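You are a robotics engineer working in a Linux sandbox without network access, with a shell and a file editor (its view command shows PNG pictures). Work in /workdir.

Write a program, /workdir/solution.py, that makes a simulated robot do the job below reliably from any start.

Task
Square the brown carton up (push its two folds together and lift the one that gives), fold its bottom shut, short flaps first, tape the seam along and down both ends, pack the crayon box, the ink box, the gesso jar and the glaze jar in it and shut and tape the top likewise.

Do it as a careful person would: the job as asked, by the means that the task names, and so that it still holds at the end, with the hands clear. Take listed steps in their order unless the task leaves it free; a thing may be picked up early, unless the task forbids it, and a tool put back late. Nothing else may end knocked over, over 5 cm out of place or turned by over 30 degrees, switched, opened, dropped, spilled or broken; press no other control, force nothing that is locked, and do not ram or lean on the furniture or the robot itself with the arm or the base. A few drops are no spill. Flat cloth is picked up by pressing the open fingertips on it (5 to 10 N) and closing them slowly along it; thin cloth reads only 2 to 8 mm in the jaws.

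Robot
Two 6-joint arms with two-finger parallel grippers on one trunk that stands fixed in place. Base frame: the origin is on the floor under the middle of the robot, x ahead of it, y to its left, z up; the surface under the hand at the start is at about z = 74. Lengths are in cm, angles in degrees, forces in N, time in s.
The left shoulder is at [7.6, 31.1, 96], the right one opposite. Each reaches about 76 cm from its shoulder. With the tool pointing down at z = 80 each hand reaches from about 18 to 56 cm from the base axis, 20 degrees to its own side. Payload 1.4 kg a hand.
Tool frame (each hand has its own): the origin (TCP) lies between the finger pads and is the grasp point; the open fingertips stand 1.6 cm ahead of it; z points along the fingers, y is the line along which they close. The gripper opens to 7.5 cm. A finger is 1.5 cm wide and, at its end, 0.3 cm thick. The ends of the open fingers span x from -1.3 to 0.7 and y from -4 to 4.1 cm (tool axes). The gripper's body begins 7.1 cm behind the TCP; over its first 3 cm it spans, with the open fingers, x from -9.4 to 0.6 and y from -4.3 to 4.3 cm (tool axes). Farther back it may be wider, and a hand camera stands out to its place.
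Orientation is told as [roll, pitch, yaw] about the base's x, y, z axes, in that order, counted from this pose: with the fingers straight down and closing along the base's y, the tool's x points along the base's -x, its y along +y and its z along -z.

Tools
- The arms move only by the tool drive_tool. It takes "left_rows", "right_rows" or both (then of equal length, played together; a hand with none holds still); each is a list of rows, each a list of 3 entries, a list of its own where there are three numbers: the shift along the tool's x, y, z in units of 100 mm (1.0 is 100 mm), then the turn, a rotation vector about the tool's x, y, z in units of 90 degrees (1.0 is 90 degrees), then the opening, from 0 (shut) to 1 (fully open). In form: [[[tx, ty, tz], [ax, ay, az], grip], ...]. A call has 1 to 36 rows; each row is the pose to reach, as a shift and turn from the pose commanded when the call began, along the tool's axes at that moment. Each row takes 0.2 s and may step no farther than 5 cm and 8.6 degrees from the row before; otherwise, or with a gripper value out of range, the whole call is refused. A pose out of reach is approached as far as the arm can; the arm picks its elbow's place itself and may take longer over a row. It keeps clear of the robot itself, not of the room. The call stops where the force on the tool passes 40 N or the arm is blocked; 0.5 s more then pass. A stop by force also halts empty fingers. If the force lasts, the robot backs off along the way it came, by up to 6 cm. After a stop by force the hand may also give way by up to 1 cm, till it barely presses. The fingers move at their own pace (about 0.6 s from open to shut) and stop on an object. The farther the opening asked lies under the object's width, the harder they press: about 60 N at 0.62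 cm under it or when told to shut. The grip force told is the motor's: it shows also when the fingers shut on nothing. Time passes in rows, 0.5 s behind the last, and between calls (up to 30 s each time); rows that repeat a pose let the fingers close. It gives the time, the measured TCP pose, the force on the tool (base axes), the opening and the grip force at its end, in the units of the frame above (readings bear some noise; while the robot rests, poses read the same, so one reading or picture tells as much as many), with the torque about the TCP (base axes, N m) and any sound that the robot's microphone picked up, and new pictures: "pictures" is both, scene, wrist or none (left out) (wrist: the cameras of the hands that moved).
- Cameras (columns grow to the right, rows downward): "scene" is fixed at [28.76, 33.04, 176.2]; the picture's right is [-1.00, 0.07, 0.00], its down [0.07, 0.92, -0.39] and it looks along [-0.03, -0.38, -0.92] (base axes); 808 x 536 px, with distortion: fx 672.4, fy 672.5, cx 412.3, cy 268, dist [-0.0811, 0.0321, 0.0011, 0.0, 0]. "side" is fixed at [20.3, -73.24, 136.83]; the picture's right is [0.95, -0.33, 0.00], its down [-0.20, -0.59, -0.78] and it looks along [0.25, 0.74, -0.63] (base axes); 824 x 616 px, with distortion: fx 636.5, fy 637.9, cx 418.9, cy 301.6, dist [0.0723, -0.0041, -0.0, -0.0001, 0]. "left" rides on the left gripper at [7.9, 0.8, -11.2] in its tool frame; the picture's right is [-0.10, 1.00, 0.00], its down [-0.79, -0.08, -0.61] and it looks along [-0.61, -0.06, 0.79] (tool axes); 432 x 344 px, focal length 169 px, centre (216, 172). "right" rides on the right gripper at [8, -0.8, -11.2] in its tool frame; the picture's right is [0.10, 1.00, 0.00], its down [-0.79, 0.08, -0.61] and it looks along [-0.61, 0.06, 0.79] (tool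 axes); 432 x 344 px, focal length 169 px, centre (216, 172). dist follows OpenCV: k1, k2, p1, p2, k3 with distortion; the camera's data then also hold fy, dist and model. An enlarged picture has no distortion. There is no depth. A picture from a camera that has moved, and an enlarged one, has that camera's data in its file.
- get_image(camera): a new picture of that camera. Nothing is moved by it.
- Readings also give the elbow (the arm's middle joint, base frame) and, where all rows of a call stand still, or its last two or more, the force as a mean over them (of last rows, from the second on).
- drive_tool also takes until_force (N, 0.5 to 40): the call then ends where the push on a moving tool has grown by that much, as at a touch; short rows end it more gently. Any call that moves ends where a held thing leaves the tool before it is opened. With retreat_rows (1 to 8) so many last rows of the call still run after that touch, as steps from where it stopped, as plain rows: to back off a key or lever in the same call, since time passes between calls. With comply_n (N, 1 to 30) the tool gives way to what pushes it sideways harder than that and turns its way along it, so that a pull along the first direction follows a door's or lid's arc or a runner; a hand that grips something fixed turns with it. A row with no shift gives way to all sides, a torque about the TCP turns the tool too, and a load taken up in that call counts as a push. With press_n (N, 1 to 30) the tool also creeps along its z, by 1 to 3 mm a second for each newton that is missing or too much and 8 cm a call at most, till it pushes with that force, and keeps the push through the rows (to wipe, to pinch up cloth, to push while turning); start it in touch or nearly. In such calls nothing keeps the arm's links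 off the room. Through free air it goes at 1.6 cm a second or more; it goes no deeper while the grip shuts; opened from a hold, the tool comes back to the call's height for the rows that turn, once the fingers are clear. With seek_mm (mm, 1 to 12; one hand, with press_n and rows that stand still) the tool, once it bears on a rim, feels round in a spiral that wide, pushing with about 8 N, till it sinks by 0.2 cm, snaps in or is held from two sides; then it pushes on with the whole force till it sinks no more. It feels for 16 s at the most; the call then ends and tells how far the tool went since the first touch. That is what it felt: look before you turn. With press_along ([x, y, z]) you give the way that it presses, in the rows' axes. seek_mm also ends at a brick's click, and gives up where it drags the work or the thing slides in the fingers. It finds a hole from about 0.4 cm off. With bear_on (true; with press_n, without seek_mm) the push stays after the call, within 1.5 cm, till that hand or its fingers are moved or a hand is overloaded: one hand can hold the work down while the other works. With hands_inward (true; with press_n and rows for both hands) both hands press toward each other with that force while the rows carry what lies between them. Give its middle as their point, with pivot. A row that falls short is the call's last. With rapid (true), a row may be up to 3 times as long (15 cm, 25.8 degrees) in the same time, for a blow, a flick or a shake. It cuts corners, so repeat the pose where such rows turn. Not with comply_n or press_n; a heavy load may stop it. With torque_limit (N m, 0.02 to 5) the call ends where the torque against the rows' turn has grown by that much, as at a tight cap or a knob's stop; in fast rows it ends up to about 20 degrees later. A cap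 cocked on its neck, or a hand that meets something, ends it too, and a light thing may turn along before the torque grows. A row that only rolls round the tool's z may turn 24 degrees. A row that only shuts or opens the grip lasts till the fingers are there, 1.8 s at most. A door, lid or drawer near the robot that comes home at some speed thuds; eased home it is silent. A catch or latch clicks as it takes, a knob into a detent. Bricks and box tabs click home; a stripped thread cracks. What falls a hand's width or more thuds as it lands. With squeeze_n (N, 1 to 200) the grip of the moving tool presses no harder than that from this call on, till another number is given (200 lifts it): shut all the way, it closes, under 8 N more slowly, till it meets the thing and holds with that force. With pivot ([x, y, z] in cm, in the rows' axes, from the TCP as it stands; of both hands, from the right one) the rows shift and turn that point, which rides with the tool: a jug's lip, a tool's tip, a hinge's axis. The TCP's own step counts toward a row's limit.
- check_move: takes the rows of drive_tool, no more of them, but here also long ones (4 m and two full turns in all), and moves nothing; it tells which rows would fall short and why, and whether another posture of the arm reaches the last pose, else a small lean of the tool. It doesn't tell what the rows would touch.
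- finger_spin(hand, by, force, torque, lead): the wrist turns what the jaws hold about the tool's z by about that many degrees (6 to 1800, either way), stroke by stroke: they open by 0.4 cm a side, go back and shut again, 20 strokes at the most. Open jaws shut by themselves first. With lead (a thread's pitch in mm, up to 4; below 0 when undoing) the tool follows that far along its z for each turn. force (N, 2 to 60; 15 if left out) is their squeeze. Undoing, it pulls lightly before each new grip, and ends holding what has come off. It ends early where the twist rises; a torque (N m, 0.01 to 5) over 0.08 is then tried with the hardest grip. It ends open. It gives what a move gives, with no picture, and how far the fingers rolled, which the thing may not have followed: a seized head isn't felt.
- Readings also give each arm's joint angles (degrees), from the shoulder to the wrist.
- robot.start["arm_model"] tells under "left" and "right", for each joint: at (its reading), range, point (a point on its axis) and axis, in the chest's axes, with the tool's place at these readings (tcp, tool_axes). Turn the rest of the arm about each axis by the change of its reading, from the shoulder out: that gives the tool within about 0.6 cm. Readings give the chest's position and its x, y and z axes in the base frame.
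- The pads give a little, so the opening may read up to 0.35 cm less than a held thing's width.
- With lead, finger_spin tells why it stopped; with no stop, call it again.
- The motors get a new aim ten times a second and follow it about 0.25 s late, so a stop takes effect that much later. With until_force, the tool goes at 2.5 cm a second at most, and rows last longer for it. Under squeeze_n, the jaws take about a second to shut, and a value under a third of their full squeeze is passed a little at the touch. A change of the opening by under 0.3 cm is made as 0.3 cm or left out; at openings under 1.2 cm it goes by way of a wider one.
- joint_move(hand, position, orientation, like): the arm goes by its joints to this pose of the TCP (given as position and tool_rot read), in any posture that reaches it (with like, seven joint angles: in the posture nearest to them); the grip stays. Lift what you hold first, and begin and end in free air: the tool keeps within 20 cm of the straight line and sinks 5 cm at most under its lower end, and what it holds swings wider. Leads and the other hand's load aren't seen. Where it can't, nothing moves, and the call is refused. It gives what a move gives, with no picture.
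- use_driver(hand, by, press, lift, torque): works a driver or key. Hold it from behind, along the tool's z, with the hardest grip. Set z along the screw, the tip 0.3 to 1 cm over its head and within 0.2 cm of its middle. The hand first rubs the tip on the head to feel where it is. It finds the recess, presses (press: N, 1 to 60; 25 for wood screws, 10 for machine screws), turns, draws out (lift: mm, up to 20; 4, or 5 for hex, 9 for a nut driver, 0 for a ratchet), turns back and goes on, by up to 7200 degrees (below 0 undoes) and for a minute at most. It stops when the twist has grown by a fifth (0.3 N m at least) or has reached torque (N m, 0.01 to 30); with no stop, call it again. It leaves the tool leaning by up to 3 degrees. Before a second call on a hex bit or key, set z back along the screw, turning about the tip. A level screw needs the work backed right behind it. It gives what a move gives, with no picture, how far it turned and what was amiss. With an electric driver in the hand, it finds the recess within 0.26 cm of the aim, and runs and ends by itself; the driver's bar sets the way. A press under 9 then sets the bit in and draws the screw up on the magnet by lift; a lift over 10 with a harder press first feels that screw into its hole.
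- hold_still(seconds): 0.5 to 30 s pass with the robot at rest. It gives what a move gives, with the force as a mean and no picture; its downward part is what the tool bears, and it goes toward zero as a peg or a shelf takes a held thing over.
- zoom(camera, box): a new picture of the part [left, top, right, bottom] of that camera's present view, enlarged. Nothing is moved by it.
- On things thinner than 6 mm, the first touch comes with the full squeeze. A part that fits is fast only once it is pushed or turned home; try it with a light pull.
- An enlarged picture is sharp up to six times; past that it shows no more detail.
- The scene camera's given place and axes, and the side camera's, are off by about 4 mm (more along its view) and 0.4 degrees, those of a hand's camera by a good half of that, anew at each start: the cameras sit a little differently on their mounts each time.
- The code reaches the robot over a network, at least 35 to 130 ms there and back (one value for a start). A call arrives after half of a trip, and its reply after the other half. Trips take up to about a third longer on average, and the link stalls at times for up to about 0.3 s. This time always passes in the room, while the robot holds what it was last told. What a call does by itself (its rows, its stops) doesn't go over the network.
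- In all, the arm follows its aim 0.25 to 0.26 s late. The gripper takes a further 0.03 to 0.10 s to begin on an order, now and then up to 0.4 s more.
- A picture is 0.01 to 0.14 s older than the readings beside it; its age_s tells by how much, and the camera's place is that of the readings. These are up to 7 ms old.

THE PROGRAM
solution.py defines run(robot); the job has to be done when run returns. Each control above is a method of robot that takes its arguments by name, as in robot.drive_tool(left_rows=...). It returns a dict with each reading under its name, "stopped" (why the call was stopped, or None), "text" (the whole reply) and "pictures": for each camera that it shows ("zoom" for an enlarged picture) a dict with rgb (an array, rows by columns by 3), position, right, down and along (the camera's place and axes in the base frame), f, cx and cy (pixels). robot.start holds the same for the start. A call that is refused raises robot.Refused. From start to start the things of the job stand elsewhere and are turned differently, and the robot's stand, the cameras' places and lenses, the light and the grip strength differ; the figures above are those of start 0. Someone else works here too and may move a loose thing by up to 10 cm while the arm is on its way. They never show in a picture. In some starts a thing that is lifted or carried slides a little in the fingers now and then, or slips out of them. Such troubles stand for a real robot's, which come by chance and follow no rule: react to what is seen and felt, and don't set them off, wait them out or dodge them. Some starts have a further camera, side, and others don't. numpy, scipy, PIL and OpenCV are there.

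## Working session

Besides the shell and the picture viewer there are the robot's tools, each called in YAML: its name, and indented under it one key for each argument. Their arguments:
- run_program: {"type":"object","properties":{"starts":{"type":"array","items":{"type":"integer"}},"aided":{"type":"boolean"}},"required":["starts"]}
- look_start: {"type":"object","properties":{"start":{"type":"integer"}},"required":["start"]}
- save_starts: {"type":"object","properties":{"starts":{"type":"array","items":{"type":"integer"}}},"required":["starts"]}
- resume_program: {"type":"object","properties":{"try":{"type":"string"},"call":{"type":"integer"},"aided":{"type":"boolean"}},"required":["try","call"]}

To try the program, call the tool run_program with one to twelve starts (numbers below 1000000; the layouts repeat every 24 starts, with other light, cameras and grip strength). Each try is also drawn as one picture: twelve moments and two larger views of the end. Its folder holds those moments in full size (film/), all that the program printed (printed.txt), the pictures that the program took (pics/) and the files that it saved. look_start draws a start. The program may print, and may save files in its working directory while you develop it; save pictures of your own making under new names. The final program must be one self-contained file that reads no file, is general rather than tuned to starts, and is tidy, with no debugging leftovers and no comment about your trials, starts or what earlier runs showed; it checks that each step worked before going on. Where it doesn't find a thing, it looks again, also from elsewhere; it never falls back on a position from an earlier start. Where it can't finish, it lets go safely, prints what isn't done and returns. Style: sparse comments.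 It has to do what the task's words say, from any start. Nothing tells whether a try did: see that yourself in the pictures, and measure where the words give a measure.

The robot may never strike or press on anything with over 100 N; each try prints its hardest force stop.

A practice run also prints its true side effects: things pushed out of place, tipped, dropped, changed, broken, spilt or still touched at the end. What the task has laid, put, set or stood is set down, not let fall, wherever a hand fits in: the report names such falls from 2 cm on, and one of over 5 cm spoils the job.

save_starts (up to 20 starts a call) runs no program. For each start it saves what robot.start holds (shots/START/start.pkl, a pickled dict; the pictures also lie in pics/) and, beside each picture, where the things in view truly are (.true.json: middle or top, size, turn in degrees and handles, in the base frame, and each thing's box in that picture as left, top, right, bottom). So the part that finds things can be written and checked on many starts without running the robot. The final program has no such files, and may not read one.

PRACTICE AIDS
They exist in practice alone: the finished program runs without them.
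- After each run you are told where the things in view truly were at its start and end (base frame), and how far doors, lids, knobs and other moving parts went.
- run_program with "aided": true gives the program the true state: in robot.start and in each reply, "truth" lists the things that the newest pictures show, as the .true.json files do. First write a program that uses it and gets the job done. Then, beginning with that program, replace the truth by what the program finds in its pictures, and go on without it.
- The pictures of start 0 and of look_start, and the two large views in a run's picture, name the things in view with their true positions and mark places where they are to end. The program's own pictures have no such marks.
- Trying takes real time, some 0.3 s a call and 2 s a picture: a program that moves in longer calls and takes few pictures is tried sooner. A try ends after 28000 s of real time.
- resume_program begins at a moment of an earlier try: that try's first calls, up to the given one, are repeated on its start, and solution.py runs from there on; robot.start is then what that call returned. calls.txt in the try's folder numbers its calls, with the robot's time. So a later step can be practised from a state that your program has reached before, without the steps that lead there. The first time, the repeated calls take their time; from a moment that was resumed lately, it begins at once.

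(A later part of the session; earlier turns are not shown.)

```bash
cd /workdir; cat src/j_pack.py src/k_job.py
```

```text
# ---------------------------------------------------------------- packing

# For each thing its end of the carton, its row and the pitches of the hand that suit. The hand is nearly as long
# as the opening, so its pitch decides how far from the end the fingers come down.
SLOTS = {'crayon box': (1, 3.0, (25, 35, 15, 42)), 'ink box': (1, -2.8, (25, 35, 15, 42)),
         'gesso jar': (-1, 3.0, (18, 24, 12)), 'glaze jar': (-1, -3.0, (35, 39, 30))}
ENTRY = HEIGHT + FLAP + 1.7
GENTLY = 45


def from_middle(pitch):
    return 1.45 + 0.15 * pitch


def grip_on(thing, heading, pitch, ahead=0.0, roll=0.0, skew=0.0):
    return level(ZERO, heading) @ tool([ahead, 0, max(1.85, thing.top - 1.1)], skew, pitch, roll, point=PAD)


def headings(thing):
    return (0, 180) if thing.spin else range(0, 360, 20)


class Packer(Taper):
    def slot(self, thing, pitch, up, row_share=1.0, back=0.0, x=None):
        """The right hand with the thing at a height over its place in the carton."""
        end, row, _ = SLOTS[thing.name]
        floor = Thing.frame(self.carton, x) @ pose(2 * BOARD * EZ)
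        place = level([row * row_share, end * (from_middle(pitch) - back), up], 90 * end)
        # The hand leans off the wall; less in the near row, or the wrist's motor would land on the far flap.
        return floor @ place @ grip_on(thing, 0, pitch, roll=(-11 if row > 0 else 3) * end * row_share)

    def packing_room(self, spot):
        x = np.r_[spot, self.table]
        slots = [self.slot(thing, SLOTS[thing.name][2][0], *where, x=x) for thing in self.loose for where in ((0, 1), (ENTRY, 0))]
        return self.merit('right', slots, [self.board()])

    def packing_spots(self):
        """Places where the right hand reaches into the carton and, if it can be, the left one its flaps."""
        def room(spot):
            rim = Thing.frame(self.carton, np.r_[spot, self.table]) @ pose((HEIGHT + BOARD) * EZ)
            return min(self.packing_room(spot), max(0.5, min(self.flap_tilt(rim, flap, [])[0] for flap in LONG)))
        return self.ranked(room, *PACKING)

    def packing_grip(self, thing, blocks, x=None):
        """The room that the best grip to pack a thing with leaves, and that grip's heading and pitch."""
        ahead = lambda pitch: (from_middle(pitch) + thing.length / 2 + 0.7 - LENGTH / 2) * (thing.length > 6)
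        options = [(heading, pitch, ahead(pitch)) for pitch in SLOTS[thing.name][2] for heading in headings(thing)]
        return best(options, lambda option: self.grip_room('right', thing, grip_on(thing, *option), blocks, x), 1.5)

    def bring_nearer(self, thing):
        """The left hand moves a thing to where the right one can take it."""
        blocks = self.neighbours(thing)
        reaches = [(0, 0, 0)] + bool(thing.spin) * list(product((0, -3), (0, 14, -14), (0, 25, -25)))
        options = [(heading, pitch, *reach) for reach in reaches for pitch in (20, 35, 5, 48) for heading in headings(thing)]
        pick = lambda: choose(options, lambda option: self.grip_room('left', thing, grip_on(thing, *option), blocks), 1, f'take the {thing.name}')
        self.grasp('left', thing, lambda: grip_on(thing, *pick()), GENTLY)
        # The jaws have turned the thing square to themselves.
        heading, pitch, ahead, roll, skew = pick()
        grip = grip_on(thing, heading, pitch, ahead, roll)
        thing.x[2] += skew
        self.hold('left', thing, grip)
        self.lift('left')

        def room(x):
            free = min(block.gap(carried(thing.frame(x), thing.balls)) for block in blocks) - 1
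            free = min(free, self.grip_room('left', thing, grip, blocks, x)) if free > 0 else free - 2
            return min(free, self.packing_grip(thing, blocks, x)[0]) if free > 0 else free - 2

        places = sorted(product(self.front + np.arange(2, 26, 3), np.arange(-6, 26, 3)), key=lambda p: norm(np.subtract(p, (40, 4))))
        turns = [yaw - heading for yaw in ((30, -120, 10, -100, 50, -140) if thing.spin else (-40, -80, 0))]
        places = [np.array([*p, turn, self.table]) for p in places for turn in turns]
        places = [x for x in places if self.inland(carried(thing.frame(x), thing.balls)).min() > 2.5]
        self.set_down('left', choose(places, room, 1.2, f'move the {thing.name}'))

    def pack(self, thing):
        rig, carton = self.rig, self.carton
        plan = lambda: self.packing_grip(thing, self.neighbours(thing))
        self.make_room(self.packing_room, PACKING, -0.5)
        self.see(thing)
        for least in (0.6, 0):
            if plan()[0] < least:
                self.bring_nearer(thing)

        def pick_grip():
            room, option = plan()
            if room < -0.3:
                raise Trouble(f'the {thing.name} is out of reach')
            return grip_on(thing, *option)

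        self.grasp('right', thing, pick_grip, GENTLY)
        pitch = plan()[1][1]
        slot = lambda *where: {'right': self.slot(thing, pitch, *where)}
        self.lift('right')
        self.hover(carton, lambda: slot(ENTRY, 0, 1.5))
        self.check_hold('right')
        way = [(ENTRY, 0, 1.5), (ENTRY - 2.5, 0, 1.5), (ENTRY - 4, 0), (ENTRY - 8, 0.2), (8, 0.4), (4.5, 1), (2, 1), (0.2, 1)]
        done = 1
        try:
            for done in range(2, len(way) + 1):
                rig.glide(slot(*way[done - 2]), slot(*way[done - 1]), cm=0.8, deg=3, rest=1)
                lag = rig.tcp('right')[2, 3] - rig.aim('right')[2, 3]
                note('down', way[done - 1], at(inv(rig.aim('right')) @ rig.tcp('right'), PAD) - PAD, lag, rig.width('right'))
                if lag > 1.3:
                    break
            if way[done - 1][0] + lag > 4.8:
                raise Trouble(f'the {thing.name} does not go into the carton')
            self.check_hold('right')
            self.let_go('right', (thing.width + 1.1) / SPAN)
        finally:
            rig.glide(*[slot(*where) for where in way[:done][::-1]], cm=1.3)
        if self.inside(thing):
            self.loose.remove(thing)
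        else:
            thing.x[:2] = carton.x[:2]
            self.find_fallen(thing)


# ---------------------------------------------------------------- the job

class Job(Packer):
    def insist(self, act):
        """Repeats an action that does no harm when done again, until it runs through."""
        for _ in range(2):
            try:
                return act()
            except Trouble as trouble:
                print(f'Once more: {trouble}.')
                self.withdraw()
        return act()

    def achieve(self, act, done, tries=4):
        """Repeats an action until a look shows that it has worked."""
        for _ in range(tries):
            try:
                act()
            except Trouble as trouble:
                print(f'Trying again: {trouble}.')
                self.insist(self.recover)
            if self.insist(done):
                return
        raise Trouble('it did not work in several tries')

    def square_up(self):
        def done():
            self.inspect(corner=True)
            return abs(self.carton.x[4] - 90) < 8
        self.achieve(self.square, done)

    def straighten(self):
        def done():
            self.inspect()
            return abs(self.carton.x[2]) < 15
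        self.achieve(lambda: self.turn(self.spots(self.carton.lying), False), done)

    def tip(self, spots=None):
        carton, before = self.carton, deepcopy(self.carton)

        def act():
            if abs(carton.x[2]) > 15:
                self.straighten()
            before.x = carton.x.copy()
            self.turn(spots() if spots else self.spots(not carton.lying), True)

        def done():
            views = self.look_round(carton.shape().middle, 30)
            for guess in (carton, before):
                guess.x = guess.fit(views, 11, 60)[0]
            note('tip', carton.shape().explains(views), before.shape().explains(views))
            if before.shape().explains(views) > carton.shape().explains(views):
                carton.x, carton.lying, carton.lower = before.x.copy(), before.lying, before.lower
            self.see(carton, 2, views)
            return carton.lying != before.lying
        self.achieve(act, done)

    def stand_up(self):
        self.tip(self.packing_spots)

    def short_flaps(self):
        def done():
            self.inspect(SHORT)
            return min(self.carton.x[5 + flap] for flap in SHORT) > 50
        self.achieve(self.fold_short_flaps, done)

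    def near_flap(self):
        def done():
            self.inspect(LONG)
            return self.carton.x[5 + NEAR] > 33
        self.achieve(lambda: self.fold_long_flap(NEAR), done)

    def far_flap(self):
        def done():
            self.inspect(LONG)
            return self.carton.x[5 + FAR] > 33
        self.achieve(lambda: self.fold_long_flap(FAR, self.taping_spot), done)

    def seal(self):
        self.achieve(self.tape, self.seam_taped, 8)
        self.taped = True

    def pack_next(self):
        count = len(self.loose)
        self.achieve(lambda: self.pack(self.loose[0]), lambda: len(self.loose) < count, 8)

    def return_gun(self):
        def done():
            self.see(self.gun)
            shift, turn = apart(self.gun.frame(), self.gun.frame(self.gun_home))
            return shift < 2 and turn < 10
        self.achieve(lambda: self.slide_gun(lambda: self.gun_home), done)
        self.park(*SIGN)

    def give_up(self):
        for tidy in (self.recover, self.return_gun if self.gun_home is not None else lambda: self.park(*SIGN)):
            try:
                tidy()
            except (Trouble, self.rig.robot.Refused) as trouble:
                print(f'While letting go: {trouble}.')


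STEPS = [('find the things', Job.survey), ('square the carton up', Job.square_up), ('turn its bottom up', Job.tip),
         ('fold the short bottom flaps', Job.short_flaps), ('fold the near bottom flap', Job.near_flap), ('fold the far bottom flap', Job.far_flap),
         ('tape the bottom', Job.seal), ('set the carton straight', Job.straighten), ('lay it on its side', Job.tip), ('stand it up', Job.stand_up),
         *[(f'pack the {name}', Job.pack_next) for name in SLOTS],
         ('fold the short top flaps', Job.short_flaps), ('fold the near top flap', Job.near_flap), ('fold the far top flap', Job.far_flap),
         ('tape the top', Job.seal), ('put the tape gun back', Job.return_gun)]


def run(robot):
    job = Job(robot)
    for count, (_, step) in enumerate(STEPS):
        try:
            step(job)
        except (Trouble, robot.Refused) as trouble:
            print(f'Giving up: {trouble}. Not done: {", ".join(what for what, _ in STEPS[count:])}.')
            return job.give_up()
    print('The carton is packed and taped.')
```

```bash
cd /workdir; cat dev/vw.py; ls runs/091_start611/pics | sed -n 1,400p | tr '\n' ' ' | cut -c1-3000; echo; python3 dev/vw.py 091_start611 348,352,363,364,365,368
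```

```text
"""vw.py RUN CALL,CALL: raw views"""
exec(open('/workdir/dev/lib.py').read())
L,V=load(sys.argv[1]); calls=list(map(int,sys.argv[2].split(',')))
ims=[Image.fromarray(v.rgb).resize((500,380)) for v in V if v.call in calls]
W=Image.new('RGB',(500*3,380*((len(ims)+2)//3)))
for i,im in enumerate(ims): W.paste(im,(500*(i%3),380*(i//3)))
W.save('/workdir/tmp/ov.png'); print([(v.call,v.tag) for v in V][:30])
print([v.truth.get('red tape gun') for v in V if v.call in calls][-1])
000_left.json 000_left.png 000_right.json 000_right.png 000_scene.json 000_scene.png 000_side.json 000_side.png 005_left.json 005_left.png 008_left.json 008_left.png 010_left.json 010_left.png 012_left.json 012_left.png 015_left.json 015_left.png 017_left.json 017_left.png 020_left.json 020_left.png 022_left.json 022_left.png 025_left.json 025_left.png 027_left.json 027_left.png 029_left.json 029_left.png 033_right.json 033_right.png 036_right.json 036_right.png 038_right.json 038_right.png 040_right.json 040_right.png 043_right.json 043_right.png 045_right.json 045_right.png 047_right.json 047_right.png 050_right.json 050_right.png 053_right.json 053_right.png 055_right.json 055_right.png 058_right.json 058_right.png 060_scene.json 060_scene.png 061_zoom.json 061_zoom.png 065_zoom.json 065_zoom.png 066_zoom.json 066_zoom.png 067_zoom.json 067_zoom.png 090_zoom.json 090_zoom.png 091_zoom.json 091_zoom.png 092_zoom.json 092_zoom.png 096_zoom.json 096_zoom.png 097_zoom.json 097_zoom.png 098_zoom.json 098_zoom.png 108_zoom.json 108_zoom.png 109_zoom.json 109_zoom.png 110_zoom.json 110_zoom.png 114_zoom.json 114_zoom.png 115_zoom.json 115_zoom.png 116_zoom.json 116_zoom.png 123_zoom.json 123_zoom.png 124_zoom.json 124_zoom.png 125_zoom.json 125_zoom.png 129_zoom.json 129_zoom.png 130_zoom.json 130_zoom.png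 131_zoom.json 131_zoom.png 147_zoom.json 147_zoom.png 148_zoom.json 148_zoom.png 149_zoom.json 149_zoom.png 152_zoom.json 152_zoom.png 153_zoom.json 153_zoom.png 154_zoom.json 154_zoom.png 166_zoom.json 166_zoom.png 167_zoom.json 167_zoom.png 168_zoom.json 168_zoom.png 172_zoom.json 172_zoom.png 173_zoom.json 173_zoom.png 187_zoom.json 187_zoom.png 188_zoom.json 188_zoom.png 198_zoom.json 198_zoom.png 199_zoom.json 199_zoom.png 200_zoom.json 200_zoom.png 201_zoom.json 201_zoom.png 202_zoom.json 202_zoom.png 242_zoom.json 242_zoom.png 243_zoom.json 243_zoom.png 244_zoom.json 244_zoom.png 246_zoom.json 246_zoom.png 249_zoom.json 249_zoom.png 250_zoom.json 250_zoom.png 251_zoom.json 251_zoom.png 260_zoom.json 260_zoom.png 261_zoom.json 261_zoom.png 262_zoom.json 262_zoom.png 265_zoom.json 265_zoom.png 266_zoom.json 266_zoom.png 267_zoom.json 267_zoom.png 276_zoom.json 276_zoom.png 277_zoom.json 277_zoom.png 278_zoom.json 278_zoom.png 282_zoom.json 282_zoom.png 283_zoom.json 283_zoom.png 284_zoom.json 284_zoom.png 292_zoom.json 292_zoom.png 293_zoom.json 293_zoom.png 294_zoom.json 294_zoom.png 295_zoom.json 295_zoom.png 299_zoom.json 299_zoom.png 300_zoom.json 300_zoom.png 316_zoom.json 316_zoom.png 317_zoom.json 317_zoom.png 327_zoom.json 327_zoom.png 328_zoom.json 328_zoom.png 342_zoom.json 342_zoom.png 343_zoom.json 343_zoom.png 344_zoom.json 344_zoom.png 347_zoom.json 347_zoom.png 348_zoom.json 348_zoom.png 365_zoom.json 365_zoom.png 366_zoom.json 366_zoom.png 374_zoom.json 374_zoom.png 375_zoom.json 375_zoom.png 389_zoom.json 389_zoom.png 390_zoom.json 390_zoom.png 391_zoom.json 391_zoom.png 394_zoom.json 394_zoom.png 395_zoom.json 395_zoom.png 40

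[(53, 'scene'), (54, 'left'), (55, 'right'), (72, 'scene'), (73, 'left'), (74, 'right'), (77, 'scene'), (78, 'left'), (79, 'right'), (87, 'scene'), (88, 'left'), (89, 'right'), (92, 'scene'), (93, 'left'), (94, 'right'), (100, 'scene'), (101, 'left'), (102, 'right'), (105, 'scene'), (106, 'left'), (107, 'right'), (121, 'scene'), (122, 'left'), (123, 'right'), (125, 'scene'), (126, 'left'), (127, 'right'), (138, 'scene'), (139, 'left'), (140, 'right')]
None
```

View /workdir/tmp/ov.png

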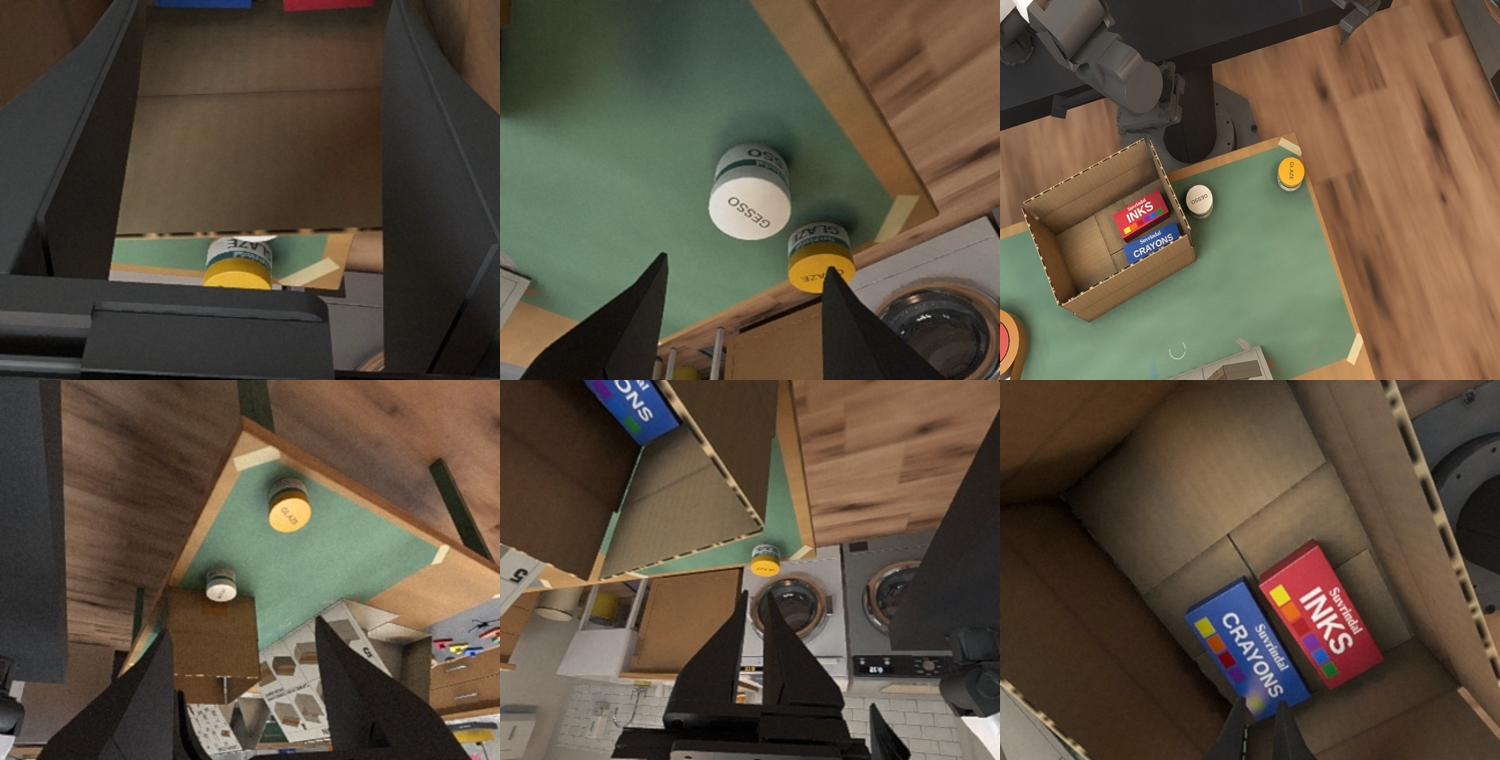

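```bash
cd /workdir; cat src/e_things.py
```

```text
# ---------------------------------------------------------------- the things

class Thing:
    """Something that rests on the table. Its state `x` begins with x, y, yaw and the table's height.

    `width` is what the jaws read on it, `balls` cover it, and `weight` is a force with the point where it acts.
    """

    def __init__(self, name, solids, colour, top, spin, width=0.0, balls=None, weight=(1.0, ZERO), rest=np.eye(4)):
        self.name, self.solids, self.colour, self.top, self.spin = name, solids, colour, top, spin
        self.width, self.balls, self.weight, self.rest = width, balls, weight, rest
        self.length = max((np.ptp(solid.edges[:, 0]) for solid in solids), default=0)
        self.x = np.zeros(4)
        self.steps = [1, 1, spin, 0]

    def frame(self, x=None):
        x = self.x if x is None else x
        return level([x[0], x[1], x[3]], x[2])

    def parts(self, x=None):
        return [(solid, self.frame(x) @ self.rest) for solid in self.solids]

    def shape(self, x=None, screens=()):
        return Shape(self.parts(x), screens)

    def fit(self, views, reach, turn, screens=(), steps=None):
        """The state near the known one that suits the pictures best, and how well it does."""
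        build = lambda x: self.shape(x, screens)
        views = clearest(build(self.x), views, 5)
        x = sweep(build, self.x, views[:3], reach, turn if self.spin else 0, self.spin or 1)
        x = refine(build, x, views, steps or self.steps)
        edge, colour, sight = build(x).quality(views)
        return x, edge * (sight > 0.25) + 0.25 * min(colour, 0)


def box(name, size, colour):
    """The ways in which a box can rest: flat, and on its side."""
    ways = []
    for half in np.array([size, np.take(size, [0, 2, 1])]) / 2:
        balls = beads(half * [-0.6, 0, 1], half * [0.6, 0, 1], half[1:].max(), 3)
        ways.append(Thing(name, [slab(half * [-1, -1, 0], half * [1, 1, 2], colour, 0.5)], colour, 2 * half[2], 10, 2 * half[1], balls))
    return ways


def jar(name, colour):
    """The ways in which a jar can rest: upright, and on its side."""
    return [Thing(name, [drum((0, 0), 2.5, 0, 4, colour, 0.5)], colour, 4.0, 0, 5.0, np.array([(0, 0, 2, 2.7)])),
            Thing(name, [drum((0, 0), 2.5, -2, 2, None, 0.5)], colour, 5.0, 10, 4.0, np.array([(0, 0, 2.5, 2.7)]),
                  rest=pose(2.5 * EZ, rot(EX, 90)))]


class Leaflet(Thing):
    def __init__(self):
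        super().__init__('leaflet', [slab((0, -21, -0.3), (30.2, 21, 0), None, 1.5)], None, 26.2, 3)

    def frame(self, x=None):
        return super().frame(x) @ pose(R=rot(EY, -60))


# The tape gun as it lies, from under the middle of its roll; x runs from the handle toward the roller.
HANDLE, ROLLER, ROLLER_RADIUS = np.array([-12.6, -2.6, 2.8]), np.array([10.55, -6.0, 2.8]), 1.15


def tape_gun():
    """The ways in which the gun can rest: on its plate, overturned, and on the rim of its roll."""
    solids = [slab(HANDLE - [6.4, 0.98, 1.55], HANDLE + [6.4, 0.98, 1.7], 'red', 0.7), drum((0, 0), 5.35, 0.4, 5.2, 'tape', 0.7),
              drum((0, 0), 3.77, 0.3, 5.3, 'red', 0.7), drum(ROLLER[:2], ROLLER_RADIUS, 0.35, 5.25, 'dark', 0.5)]
    balls = np.array([(x, -2.6, 2.8, 2.0) for x in (-17.4, -14.6, -11.6, -8.6, -5.6)]
                     + [(3 * cos(a), 3 * sin(a), 2.8, 2.9) for a in range(0, 360, 52)]
                     + [(*p, z, 1.5) for p in ((6.4, -4.1), (6.4, -1.6), (10.3, -5.6)) for z in (1.3, 4.2)] + [(9.4, -3.4, 1.1, 1.1)])
    plate = Solid([(-7.75, -4.1), (10.3, -6.3), (10.9, -5.7), (2.8, 1.35), (-7.75, 1.35)], 0, 0.25, None, 0.7)
    ways = [([], 2.0, np.eye(4)), ([plate], 2.0, pose(5.75 * EZ, rot(EY, -4) @ rot(EX, 180))),
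            ([plate], 5.2, pose([0, -2.8, 5.35], rot(EY, -21) @ rot(EX, -90)))]
    return [Thing('tape gun', solids + more, 'red', 5.3, 4, width, carried(rest, balls), (4.8, at(rest, [-2.6, -1.1, 2.8])), rest)
            for more, width, rest in ways]


def goods():
    return [box('crayon box', (10.5, 5.0, 2.4), 'blue'), box('ink box', (9.5, 4.5, 3.6), 'red'),
            jar('gesso jar', 'white'), jar('glaze jar', 'yellow')]


def ways_of(thing):
    return next(ways for ways in [tape_gun(), *goods()] if ways[0].name == thing.name)


LENGTH, WIDTH, HEIGHT, FLAP, BOARD = 22.0, 16.0, 10.1, 8.0, 0.35
FAR, RIGHT, NEAR, LEFT = range(4)
SHORT, LONG = (LEFT, RIGHT), (NEAR, FAR)
WALLS = {size: slab((0, -HEIGHT / 2, 0), (size, HEIGHT / 2, BOARD), 'card', 1.0) for size in (LENGTH, WIDTH)}
FLAPS = {size: slab((0.3, 0, 0), (size - 0.3, FLAP, BOARD), 'card', 1.0) for size in (LENGTH, WIDTH)}


class Carton(Thing):
    """Its state goes on with the corner's angle (90 is square) and how far each upper flap is folded in.

    While it lies on its side, the flaps that point away from the robot count as the upper ones.
    """

    def __init__(self):
        super().__init__('carton', [], 'card', 1.0, 3)
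        self.x = np.array([0, 0, 0, 0, 2.0, 0, 0, 0, 0])
        self.lying, self.lower = True, np.zeros(4)
        self.steps = [1, 1, 3, 0, 4, 0, 0, 0, 0]

    def frame(self, x=None):
        """About its middle: y along it, z through it toward the upper flaps."""
        x = self.x if x is None else x
        if self.lying:
            return super().frame(x) @ pose((BOARD + WIDTH / 2 * sin(x[4])) * EZ, rot(EY, 90))
        return super().frame(x) @ pose((HEIGHT / 2 + max(BOARD, FLAP * cos(self.lower[FAR]))) * EZ)

    def rim(self, spot=()):
        return self.frame(np.r_[spot, self.x[len(spot):]]) @ pose(HEIGHT / 2 * EZ)

    def parts(self, x=None):
        x = self.x if x is None else x
        across = np.array([-sin(x[4]), -cos(x[4]), 0]) * WIDTH
        T, start, parts = self.frame(x), (LENGTH * EY - across) / 2, []
        for side, size, up, down in zip((-LENGTH * EY, across, LENGTH * EY, -across), (LENGTH, WIDTH) * 2, x[5:], self.lower):
            wall = T @ pose(start, np.column_stack([unit(side), -EZ, np.cross(EZ, unit(side))]))
            hinge = HEIGHT / 2 - (BOARD if size == WIDTH else 0)
            parts += [(WALLS[size], wall), (FLAPS[size], wall @ pose([0, hinge, 0], rot(EX, -down))),
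                      (FLAPS[size], wall @ pose([size, -hinge, 0], rot(EZ, 180) @ rot(EX, -up)))]
            start = start + side
        return parts

    def bent(self, flaps, angle):
        """Its shape with some upper flaps at another angle."""
        x = self.x.copy()
        x[[5 + flap for flap in flaps]] = angle
        return self.shape(x)

    def scan(self, views, flaps, angles):
        """Sets these upper flaps to whichever of the angles suits the pictures best."""
        self.x[[5 + flap for flap in flaps]] = max(angles, key=lambda angle: self.bent(flaps, angle).explains(views))

    def tip_over(self):
        if self.lying:
            self.x[4:], self.lower = [180 - self.x[4], *self.lower], self.x[5:].copy()
        self.lying = not self.lying
```

```bash
cd /workdir; cat src/f_bench.py; grep -h "inside" runs/0[6-9]*/notes.txt | awk '{print $5,$6,$7,$8}' | sort | awk '{k=$1" "$2; n[k]++; s[k]=s[k]" "$3"/"$4} END{for(k in n) print k, s[k]}' | cut -c1-1500
```

```text
# ---------------------------------------------------------------- the bench: what is where

UNSEEN = [Block(np.eye(4), [15, -100, 0], [150, 100, 80]), Block(pose([53, 0, 74], rot(EY, 30)), [0, -60, 0], [20, 25, 34])]
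FOUND = 0.3


def best(options, merit, enough):
    """The first option that is good enough, else the best one, each with its merit before it."""
    found = (-np.inf, None)
    for option in options:
        found = max(found, (merit(option), option), key=lambda entry: entry[0])
        if found[0] >= enough:
            break
    return found


def choose(options, merit, enough, what):
    value, option = best(options, merit, enough)
    if value < -1:
        raise Trouble(f'there is no room or reach to {what}')
    return option


class Touched:
    """A shape that the fingertips may touch, and the rest of the arm not."""

    def __init__(self, shape):
        self.gap = lambda balls: shape.gap(balls[balls[:, 3] > 1.05])


class Bench:
    def __init__(self, robot):
        self.rig = Rig(robot)
        self.carton, self.gun, self.leaflet, self.loose = Carton(), tape_gun()[0], Leaflet(), [ways[0] for ways in goods()]
        self.table, self.mat, self.front, self.right = 74.0, None, None, None

    def survey(self):
        views = calibrate(self.rig, UNSEEN)
        votes, grid = colour_plan(views, 'mat', self.table)
        cells = grid[ndimage.binary_opening(votes > 0.6)]
        if len(cells) < 300:
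            raise Trouble('the mat is not to be seen')
        self.mat = np.array([cells.min(0), cells.max(0)])
        self.front, self.right = self.mat[0]
        things = [self.carton, self.gun, *self.loose]
        for thing in things:
            self.discover(thing, views)
        self.table = np.median([thing.fit(views, 0, 0, steps=[*thing.steps[:3], 1])[0][3] for thing in things[1:]]) + 0.05
        self.leaflet.x[:2] = self.front + 31, self.mat[:, 1].mean()
        for thing in things + [self.leaflet]:
            thing.x[3] = self.table
        self.leaflet.x, quality = self.leaflet.fit(views, 12, 15)
        if quality < FOUND:
            self.see(self.leaflet)

    def inland(self, P):
        """How far points lie inside the mat's edges."""
        return np.minimum(P[..., :2] - self.mat[0], self.mat[1] - P[..., :2]).min(-1)

    def others(self, thing):
        return [other for other in [self.carton, self.gun, *self.loose] if other.name != thing.name and other.x[3]]

    def fit(self, thing, views, reach, turn):
        """Like the thing's own fit, but minding what hides it, where the others are and where the mat ends."""
        x, quality = thing.fit(views, reach, turn, self.carton.parts() if self.carton in self.others(thing) else [])
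        alone = all(norm(x[:2] - other.x[:2]) > 3 for other in self.others(thing) if other is not self.carton)
        return x, quality * alone * (1 if self.inland(x) > -5 or thing.name == self.gun.name else 0.6)

    def discover(self, thing, views):
        """Seeks a thing all over the table, by its colour first."""
        middle = np.array([self.front + 16, -15, self.table])
        for attempt in range(3):
            votes, grid = colour_plan(views, thing.colour, self.table + thing.top)
            for other in self.others(thing):
                votes[(norm(grid[:, :, None] - other.shape().faces[::2, :2]) < 2).any(2)] = 0
            votes = ndimage.uniform_filter(votes * (0.4 + (self.inland(grid) >= 0)), (24, 30) if thing is self.carton else 5)
            fits = []
            for _ in range(4 + 4 * attempt):
                thing.x = np.r_[grid.reshape(-1, 2)[votes.argmax()], 0, self.table, thing.x[4:]]
                votes[norm(grid - thing.x[:2]) < 7] = 0
                fits.append(self.fit(thing, views, *((7, 60) if thing is self.carton else (3.5, 180))))
                thing.x, quality = max(fits, key=lambda entry: entry[1])
                if quality > 1.5 * FOUND:
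                    break
            if quality > FOUND:
                return
            views = views + self.look_round(middle + [0, 25 * (-1) ** attempt, 0], 45, 30 * attempt)
        raise Trouble(f'the {thing.name} is not to be seen')

    def blocks(self, carton=True):
        """What a travelling hand keeps clear of: the table with all that is low, the leaflet and the carton."""
        if not self.leaflet.x[3]:
            return UNSEEN
        K = self.carton.frame()
        outline = at(inv(K), self.carton.shape().edges)
        blocks = [Block(np.eye(4), [self.front - 3, -100, 0], [150, 100, self.table + 5]), self.board()]
        return blocks + [Block(K, outline.min(0), outline.max(0))] * carton

    def board(self):
        return Block(self.leaflet.frame(), [0, -21, -25], [30.2, 21, 0])

    def neighbours(self, *others):
        """What a working hand keeps clear of."""
        return [self.board()] + [thing.shape() for thing in [self.gun, self.carton, *self.loose] if thing not in others]

    def merit(self, side, poses, blocks, grip=0.0, other=None, load=None):
        """The least room, in cm, that these poses leave to the blocks and to the joints' ends."""
        arm = self.rig.arm[side]
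        return min(min(arm.margin(q) / 3 - 1, self.rig.clearance(side, q, blocks, other, grip, load)) for q in map(arm.joints, poses))

    def travel(self, side, T):
        self.rig.travel(side, T, self.blocks())

    def watch(self, side, target, home, slants=(45, 35, 55, 25), glance=0):
        """Takes a hand to where its camera sees the target from about the bearing `home`, by `glance` to its left."""
        rig, blocks, other = self.rig, self.blocks(), self.rig.balls(OTHER[side]) + [0, 0, 0, 5]
        options = [tool(target + far * rot(EZ, way) @ rot(EY, slant)[:, 2], way + 180 - glance, slant - 14, point=rig.mount[side][:3, 3])
                   for way in home + np.array([0, 20, -20, 45, -45, 75, -75]) for slant in slants for far in (40, 34, 46, 28)]
        room, T = best(options, lambda T: self.merit(side, [T], blocks, rig.grip[side], other), 3)
        self.travel(side, T if room > 0 else PARK[side])

    def look(self, target, radius):
        """Pictures from each camera that has the target before it."""
        rig, views = self.rig, []
        for camera, lens in rig.lens.items():
            view = lens.at(rig.camera_pose(camera))
            if (abs(view.pixels(target) / view.size - 0.5) < 0.5).all() and (camera == 'scene' or norm(view.eye - target) < 60):
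                views.append(rig.view(camera, target, radius))
        return views or [rig.view('scene')]

    def look_round(self, target, radius, swerve=0):
        for side in SIGN:
            if self.rig.load[side] is None and norm(self.rig.arm[side].base - target) < 78:
                self.watch(side, target, bearing(self.rig.arm[side].base - target) - SIGN[side] * (20 - swerve))
        return self.look(target, radius)

    def see(self, thing, reach=11, views=None):
        """Finds a thing near where it was, if need be from elsewhere. Returns the pictures that showed it."""
        middle = thing.shape().middle
        radius = reach + norm(thing.shape().edges - middle).max() * 0.8
        views = views or self.look(middle, radius)
        for looks, swerve in enumerate((0, 40, -30, None)):
            x, quality = self.fit(thing, views, reach, 60 if looks else 20)
            if quality > FOUND - 0.025 * looks * (thing is self.carton):
                thing.x = x
                return views
            if swerve is not None:
                views = self.look_round(middle, radius + 10, swerve)
        if not thing.colour:
            raise Trouble(f'the {thing.name} is not to be seen')
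        self.discover(thing, views + [self.rig.view('scene')])
        return views

    def park(self, *sides):
        for side in sides:
            self.travel(side, PARK[side])

    def hover(self, thing, poses):
        """Takes hands to their poses(), which depend on where the thing is, until it is seen to have stayed there."""
        for _ in range(4):
            before, aims = thing.frame(), poses()
            for side, T in aims.items():
                self.travel(side, T)
            self.see(thing)
            shift, turn = apart(before, thing.frame())
            if shift < 2 and turn < 10:
                for side, T in poses().items():
                    if np.max(np.array(apart(self.rig.aim(side), T)) / [2, 10]) > 1:
                        self.travel(side, T)
                return
        raise Trouble(f'the {thing.name} does not stay in its place')

    def inspect(self, flaps=(), corner=False):
        """Looks the carton over, with the hands out of the way, and measures the angles named."""
        carton = self.carton
        views = self.look_round(carton.shape().middle, 28)
        if corner:
            fits = []
            for carton.x[4] in (90, 70, 45, 20, 2):
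                fits.append(carton.fit(views, 12, 21))
            carton.x = max(fits, key=lambda entry: entry[1])[0]
        carton.x = carton.fit(views, 9, 21)[0]
        for flap in flaps:
            carton.scan(views, [flap], np.arange(-18, 95, 4))
        self.see(carton, 2, views)
        return views

    def spots(self, lying, wish=(41, -12), yaws=(0,)):
        """Places (x, y, yaw) near the wish that leave the squared carton room to lie or to stand, the best first."""
        depth = 2 * FLAP + HEIGHT if lying else WIDTH + 1
        others = np.vstack([thing.shape().edges for thing in [self.gun, self.leaflet, *self.loose]])
        others = others[others[:, 2] < self.table + 5.5]

        def worth(p):
            beyond = abs(at(inv(level([*p[:2], 0], p[2])), others)[:, :2]) - np.array([depth, LENGTH + 1]) / 2
            room = (norm(np.maximum(beyond, 0)) + np.minimum(beyond.max(1), 0)).min()
            return 4 * min(room, 2) + 0.6 * min(room, 4.5) + 1.5 * min(p[0] - 7.5 - self.front, 0) - 0.4 * norm(p[:2] - wish)

        places = sorted(np.array(list(product(np.arange(35.0, 54), np.arange(-28.0, -4, 1.5), yaws))), key=worth, reverse=True)
        return [p for p in places[:100 * len(yaws)] if worth(p) > worth(places[0]) - 5]

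    def ranked(self, room, wish, yaws):
        """Those places, led by the ones that have enough room(spot) for a step."""
        return sorted(self.spots(False, wish, yaws), key=lambda spot: max(1 - room(spot), 0))

    def withdraw(self):
        """Opens the jaws a little and backs empty hands away from what they may touch."""
        rig = self.rig
        for side in SIGN:
            T = rig.tcp(side)
            if rig.load[side] is None and rig.clearance(side, rig.arm[side].joints(T), self.blocks()) < 1:
                rig.jaws(side, min(1.0, max(rig.grip[side], rig.width(side) / SPAN + 0.15)))
                options = [moved(T, 3 * unit(rise * EZ - T[:3, 2])) for rise in (0.3, 1, 0)]
                rig.glide({side: T}, {side: max(options, key=lambda T: self.merit(side, [T], []))}, cm=1.5)
ink box  0.24/0.93 0.24/1.00 0.43/0.69 0.47/0.63 0.61/0.80 0.72/0.55 0.72/0.55 0.72/0.61 0.73/0.53 0.73/0.54 0.73/0.58 0.73/0.58 0.73/0.60 0.73/0.62 0.73/1.07 0.74/0.54 0.74/0.56 0.74/0.56 0.74/0.57 0.74/0.57 0.74/0.58 0.74/0.58 0.74/0.58 0.74/0.58 0.74/0.58 0.74/0.59 0.74/0.59 0.74/0.61 0.74/0.66 0.75/0.53 0.75/0.54 0.75/0.55 0.75/0.58 0.75/0.58 0.75/0.59 0.75/0.59 0.75/0.59 0.75/0.59 0.75/0.59 0.75/0.60 0.75/0.61 0.75/0.61 0.75/0.61 0.76/0.50 0.76/0.56 0.76/0.56 0.76/0.56 0.76/0.57 0.76/0.58 0.76/0.59 0.76/0.60 0.76/0.61 0.76/0.62 0.76/0.63 0.76/0.68 0.76/0.76 0.77/0.51 0.77/0.58 0.77/0.58 0.77/0.61 0.77/0.71 0.78/0.85 0.79/0.65 0.79/0.80 0.83/0.65 0.85/0.75 0.85/0.84 0.88/0.60 0.89/0.64
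gesso jar  0.30/-0.53 0.60/0.00 0.66/0.00 0.79/0.27 0.80/-0.75 0.80/0.14 0.81/0.76 0.81/0.88 0.82/0.04 0.82/0.20 0.82/0.24 0.82/0.58 0.82/0.85 0.83/0.12 0.83/0.23 0.83/0.69 0.83/0.91 0.84/-0.27 0.84/0.35 0.84/0.70 0.84/0.74 0.84/0.80 0.84/0.80 0.84/0.89 0.84/0.94 0.85/-0.15 0.85/0.40 0.85/0.57 0.85/0.61 0.85/0.62 0.85/0.75 0.85/0.83 0.85/0.84 0.85/0.85 0.85/0.85 0.85/0.87 0.86/0.59 0.86/0.59 0.86/0.61 0.86/0.67 0.86/0.68 0.86/0.72 0.86/0.84 0.86/0.85 0.86/0.88 0.86/0.88 0.86/0.93 0.86/0.93 0.87/0.21 0.87/0.36 0.87/0.37 0.87/0.49 0.87/0.56 0.87/0.64 0.87/0.68 0.87/0.72 0.87/0.72 0.87/0.88 0.87/0.94 0.87/0.94 0.87/0.96 0.87/0.97 0.88/0.63 0.88/0.64 0.88/0.72 0.88/0.73 0.88/0.85 0.88/0.98 0.89/0.49
glaze jar  0.87/-0.38 0.87/0.06 0.87/0.78 0.88/-0.01 0.88/-0.06 0.88/-0.07 0.88/-0.14 0.88/-0.30 0.88/-0.46 0.88/0.03 0.88/0.14 0.88/0.17 0.88/0.22 0.88/0.24 0.88/0.24 0.88/0.27 0.88/0.31 0.88/0.34 0.88/0.35 0.88/0.36 0.88/0.40 0.88/0.40 0.88/0.45 0.88/0.48 0.88/0.49 0.88/0.50 0.88/0.50 0.88/0.52 0.88/0.54 0.88/0.62 0.88/0.64 0.88/0.64 0.88/0.68 0.88/0.75 0.88/0.82 0.89/-0.13 0.89/-0.18 0.89/-0.19 0.89/-0.25 0.89/0.02 0.89/0.03 0.89/0.04 0.89/0.12 0.89/0.18 0.89/0.18 0.89/0.20 0.89/0.27 0.89/0.27 0.89/0.30 0.89/0.32 0.89/0.32 0.89/0.39 0.89/0.42 0.89/0.43 0.89/0.43 0.89/0.46 0.89/0.46 0.89/0.49 0.89/0.52 0.89/0.54 0.89/0.59 0.89/0.61 0.89/0.65 0.89/0.66 0.89/0.75 0.90/-0.01 0.90/0.16
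crayon box  0.33/0.18 0.69/0.79 0.71/0.57 0.71/0.60 0.71/0.62 0.71/0.68 0.72/0.62 0.72/0.64 0.72/0.65 0.72/0.65 0.72/0.66 0.72/0.67 0.72/0.70 0.73/0.53 0.73/0.56 0.73/0.58 0.73/0.59 0.73/0.60 0.73/0.61 0.73/0.61 0.73/0.62 0.73/0.62 0.73/0.63 0.73/0.65 0.73/0.66 0.73/0.66 0.73/0.69 0.73/0.69 0.74/0.52 0.74/0.54 0.74/0.60 0.74/0.60 0.74/0.63 0.74/0.63 0.74/0.64 0.74/0.64 0.74/0.65 0.74/0.66 0.74/0.66 0.74/0.66 0.74/0.68 0.74/0.69 0.74/0.69 0.75/0.60 0.75/0.61 0.75/0.61 0.75/0.65 0.75/0.66 0.75/0.67 0.75/0.67 0.75/0.67 0.76/0.64 0.76/0.68 0.77/0.68 0.79/0.30 0.79/0.55 0.80/0.54 0.80/0.55 0.80/0.60 0.80/0.63 0.81/0.40 0.81/0.73 0.84/0.33 0.84/0.36 0.84/0.49 0.84/0.61 0.84/0.77 0.85/0.57
```

```bash
cd /workdir; cat src/b_view.py
```

```text
# ---------------------------------------------------------------- pictures

# Ranges of hue (degrees), saturation and value.
COLOURS = {'card': ((24, 46), (60, 190), (25, 300)), 'mat': ((72, 195), (17, 140), (30, 300)),
           'blue': ((198, 268), (30, 300), (20, 300)), 'red': ((-40, 14), (45, 300), (25, 300)),
           'yellow': ((38, 64), (120, 300), (90, 300)), 'white': ((-99, 400), (-99, 32), (195, 300)),
           'tape': ((20, 44), (110, 300), (20, 300)), 'dark': ((-99, 400), (-99, 300), (-99, 105))}


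class View:
    """A picture with its camera, and the balls that stand for the robot in it."""

    def __init__(self, picture, T=None, robot=np.zeros((0, 4))):
        self.picture, self.robot = picture, robot
        self.rgb = np.ascontiguousarray(picture['rgb'], np.uint8)
        self.size = np.array(self.rgb.shape[1::-1])
        self.T = pose(picture['position'], axes(picture['along'], np.array(picture['right']))) if T is None else T
        self.eye = self.T[:3, 3]
        self.K = np.array([[picture['f'], 0, picture['cx'] - 0.5], [0, picture.get('fy', picture['f']), picture['cy'] - 0.5], [0, 0, 1]])
        self.dist = np.array(picture.get('dist', np.zeros(5)), float)
        self.cache = {}

    def at(self, T):
        return View(self.picture, T, self.robot)

    def scale(self, p):
        return self.K[0, 0] / norm(p - self.eye)

    def pixels(self, P):
        Q = (np.asarray(P) - self.eye) @ self.T[:3, :3]
        depth = np.maximum(Q[..., 2], 1e-3)
        x, y = Q[..., 0] / depth, Q[..., 1] / depth
        if self.dist.any():
            k1, k2, p1, p2, k3 = self.dist
            r2 = np.minimum(x * x + y * y, 1.5)
            gain = 1 + r2 * (k1 + r2 * (k2 + r2 * k3))
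            x, y = x * gain + 2 * p1 * x * y + p2 * (r2 + 2 * x * x), y * gain + p1 * (r2 + 2 * y * y) + 2 * p2 * x * y
        return np.stack([x * self.K[0, 0] + self.K[0, 2], y * self.K[1, 1] + self.K[1, 2]], -1)

    def rays(self, uv):
        """Directions in the camera's own axes."""
        flat = cv2.undistortPoints(np.asarray(uv, float).reshape(-1, 1, 2), self.K, self.dist).reshape(-1, 2)
        return unit(np.column_stack([flat, np.ones(len(flat))]))

    def unhidden(self):
        """1 where the robot does not cover the picture."""
        if 'unhidden' not in self.cache:
            width, height = self.size // 4
            rays = self.rays(np.mgrid[:height, :width][::-1].reshape(2, -1).T * 4 + 1.5) @ self.T[:3, :3].T
            to = self.robot[:, :3] - self.eye
            far = norm(to) > self.robot[:, 3] + 2.5
            limit = np.sqrt(1 - ((self.robot[far, 3] + 0.3) / norm(to[far])) ** 2)
            free = (rays @ unit(to[far]).T < limit).all(1).reshape(height, width)
            self.cache['unhidden'] = cv2.resize(free.astype(np.float32), tuple(self.size))
        return self.cache['unhidden']

    def colour(self, name):
        """From -1 to 1: how well each pixel has that colour; 0 where the robot is in the way."""
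        if name not in self.cache:
            hsv = cv2.cvtColor(cv2.GaussianBlur(self.rgb, (0, 0), 1.0), cv2.COLOR_RGB2HSV).astype(np.float32)
            hsv[..., 0] = (2 * hsv[..., 0] + 60) % 360 - 60
            low, high = np.array(COLOURS[name], np.float32).T
            depth = np.minimum(hsv - low, high - hsv) / np.float32([4, 12, 12])
            self.cache[name] = np.clip(depth.min(2), -1, 1) * self.unhidden()
        return self.cache[name]

    def edges(self, blur):
        """Edges as the cosine and sine of twice their direction, spread by `blur` pixels."""
        if 'edges' not in self.cache:
            smooth = cv2.GaussianBlur(self.rgb.astype(np.float32), (0, 0), 1.1)
            dx, dy = cv2.Sobel(smooth, -1, 1, 0), cv2.Sobel(smooth, -1, 0, 1)
            channel = (dx ** 2 + dy ** 2).argmax(2)[..., None]
            dx, dy = (np.take_along_axis(d, channel, 2)[..., 0] for d in (dx, dy))
            strength, angle = cv2.cartToPolar(dx, dy)
            ridge = cv2.Canny(np.int16(4 * dx), np.int16(4 * dy), 20, 40, L2gradient=True) > 0
            weight = ridge * strength ** 2 / (strength ** 2 + 22 ** 2) / np.maximum(abs(np.cos(angle)), abs(np.sin(angle)))
            self.cache['edges'] = -np.dstack([np.cos(2 * angle), np.sin(2 * angle)]) * (weight * self.unhidden())[..., None]
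        blur = max(1.0, round(2 * blur) / 2)
        if blur not in self.cache:
            spread = cv2.GaussianBlur(self.cache['edges'], (0, 0), blur) * (2.5 * blur)
            self.cache[blur] = (spread / (1 + norm(spread) ** 4)[..., None] ** 0.25).astype(np.float32)
        return self.cache[blur]

    def sample(self, layer, P):
        return cv2.remap(layer, self.pixels(P).astype(np.float32), None, cv2.INTER_LINEAR)


class Solid:
    """A convex prism with points strewn along its edges and over its ends."""

    def __init__(self, outline, z0, z1, colour, step):
        A = np.array(outline, float)
        D = np.roll(A, -1, 0) - A
        out = unit(np.column_stack([D[:, 1], -D[:, 0], np.zeros(len(A))]))
        self.planes = np.vstack([np.column_stack([out, -(out[:, :2] * A).sum(1)]), [0, 0, 1, -z1], [0, 0, -1, z0]])
        lines = [(np.r_[a, z], np.r_[d, 0]) for a, d in zip(A, D) for z in (z0, z1)]
        if len(A) == 4:
            lines += [(np.r_[a, z0], (z1 - z0) * EZ) for a in A]
        edges = [(a + s * d, unit(d)) for a, d in lines for n in [round(norm(d) / step + 0.1)] for s in (np.arange(n) + 0.5) / n]
        self.edges, self.along = np.array(edges).transpose(1, 0, 2)
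        low, high = A.min(0), A.max(0)
        counts = np.ceil((high - low) / (2 * step)).astype(int)
        grid = low + (high - low) * (np.array(list(np.ndindex(*counts))) + 0.5) / counts
        grid = grid[(grid @ self.planes[:-2, :2].T + self.planes[:-2, 3] < -0.1).all(1)]
        self.faces = np.array([np.r_[p, z] for p in grid for z in (z0, z1)] if colour else []).reshape(-1, 3)
        self.colour = colour


def slab(low, high, colour, step):
    return Solid([low[:2], (high[0], low[1]), high[:2], (low[0], high[1])], low[2], high[2], colour, step)


def drum(middle, radius, z0, z1, colour, step):
    turns = np.linspace(0, 360, max(8, round(6 * radius / step)), endpoint=False)
    return Solid(np.array(middle) + radius * np.column_stack([cos(turns), sin(turns)]), z0, z1, colour, step)


class Shape:
    """Placed solids, to be compared with pictures."""

    def __init__(self, parts, screens=()):
        self.edges = np.vstack([at(T, solid.edges) for solid, T in parts])
        self.along = np.vstack([solid.along @ T[:3, :3].T for solid, T in parts])
        self.faces = np.vstack([at(T, solid.faces) for solid, T in parts])
        self.colours = np.array([solid.colour for solid, _ in parts for _ in solid.faces])
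        planes = [solid.planes @ inv(T) for solid, T in [*parts, *screens]]
        self.planes, self.firsts = np.vstack(planes), np.cumsum([0] + [len(p) for p in planes[:-1]])
        self.middle = self.edges.mean(0)

    def gap(self, balls):
        outside = self.planes[:, :3] @ balls[:, :3].T + self.planes[:, 3:]
        return (np.maximum.reduceat(outside, self.firsts) - balls[:, 3]).min()

    def visible(self, P, eye):
        outside = self.planes[:, :3] @ P.T + self.planes[:, 3:] + 0.04
        rate = self.planes[:, :3] @ (eye - P).T
        reach = -outside / np.where(rate == 0, 1e-9, rate)
        enter = np.maximum.reduceat(np.where(rate < 0, reach, 0), self.firsts)
        leave = np.minimum.reduceat(np.where(rate >= 0, reach, 1), self.firsts)
        return (np.maximum(enter, 0) >= np.minimum(leave, 1)).all(0)

    def matches(self, view, blur, shifts):
        """The edge points in sight, how much of an edge each stands for, and for each shift how well each is matched."""
        seen = self.visible(self.edges, view.eye)
        P, scale = self.edges[seen], view.scale(self.middle)
        if not len(P):
            return P, np.zeros(0), np.zeros((len(shifts), 0)), np.zeros((len(shifts), 0))
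        run = (view.pixels(P + 0.01 * self.along[seen]) - view.pixels(P)) / (0.01 * scale)
        angle = 2 * np.arctan2(run[:, 1], run[:, 0])
        found = view.sample(view.edges(blur * scale), P + shifts[:, None])
        return (P, np.minimum(1, 1.5 * norm(run)), found[..., 0] * np.cos(angle) + found[..., 1] * np.sin(angle),
                view.sample(view.unhidden(), P + shifts[:, None]))

    def compare(self, view, blur, shifts=np.zeros((1, 3))):
        """For each shift: the match of edges, that of colours, and the share of the shape that is in sight."""
        _, weight, match, sight = self.matches(view, blur, shifts)
        colour, seen = np.zeros(len(shifts)), self.visible(self.faces, view.eye)
        for name in set(self.colours[seen]):
            P = self.faces[seen & (self.colours == name)]
            colour = colour + view.sample(view.colour(name), P + shifts[:, None]).sum(1) / len(self.faces)
        return np.array([match @ weight / len(self.edges), colour, sight @ weight / len(self.edges)])

    def explains(self, views):
        """The length of the pictures' edges that it accounts for, each counted once, less what it wrongly expects."""
        total = 0.0
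        for view in views:
            P, _, match, sight = self.matches(view, 0.25, np.zeros((1, 3)))
            uv = view.pixels(P) / view.scale(self.middle)
            total += ((match - 0.3 * sight) / np.maximum(1 - norm(uv[:, None] - uv), 0).sum(1)).sum()
        return total

    def score(self, views, blur, shifts=np.zeros((1, 3))):
        return sum([1, 0.5, -0.15] @ self.compare(view, blur, shifts) * min(1, view.scale(self.middle) / 7) for view in views)

    def quality(self, views):
        """The share of the edges in sight that is found, likewise of the colour, and how much is in sight."""
        edge, colour, sight = sum(self.compare(view, 0.15)[:, 0] for view in views)
        return edge / max(sight, 1e-3), colour / max(sight, 1e-3), sight


def clearest(shape, views, count):
    worth = lambda view: shape.compare(view, 0.4)[2, 0] * min(view.scale(shape.middle), 9) * unit(view.eye - shape.middle)[2]
    return sorted(views, key=worth, reverse=True)[:count]


def sweep(build, guess, views, reach, turn, turn_step):
    """The best place (x, y, yaw, ...) on a grid round the guess."""
    line = np.arange(-round(reach / 0.7), round(reach / 0.7) + 1) * 0.7
    shifts = np.array([(x, y, 0) for x in line for y in line if x * x + y * y <= (reach + 0.5) ** 2])
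    best = (-np.inf, None)
    for yaw in np.arange(-round(turn / turn_step), round(turn / turn_step) + 1) * turn_step:
        x = np.array(guess, float)
        x[2] += yaw
        scores = build(x).score(views, 0.5, shifts)
        x[:2] += shifts[scores.argmax(), :2]
        best = max(best, (scores.max(), x), key=lambda entry: entry[0])
    return best[1]


def refine(build, guess, views, steps, blurs=(0.4, 0.2, 0.1)):
    """Climbs to the best match, one parameter at a time; a step of 0 leaves a parameter alone."""
    x = np.array(guess, float)
    for blur in blurs:
        best = build(x).score(views, blur)[0]
        for size in (blur, blur / 2):
            for _ in range(5):
                before = best
                for move in np.diag(np.array(steps, float) * size)[np.flatnonzero(steps)]:
                    for trial in (x + move, x - move):
                        score = build(trial).score(views, blur)[0]
                        if score > best:
                            best, x = score, trial
                            break
                if best == before:
                    break
    return x


def colour_plan(views, name, z):
    """How far the views agree on a colour at height z, on a grid of 1 cm. Also gives the grid's points."""
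    X, Y = np.mgrid[15:95, -80:50]
    P = np.dstack([X, Y, np.full(X.shape, z)])
    steep = [np.clip(-unit(P - view.eye)[..., 2], 0, 1) ** 2 for view in views]
    votes = sum(view.sample(view.colour(name), P) * w for view, w in zip(views, steep))
    voters = sum(view.sample(view.unhidden(), P) * w for view, w in zip(views, steep))
    return (votes + voters) / 2 / (voters + 0.1), P[..., :2]
```

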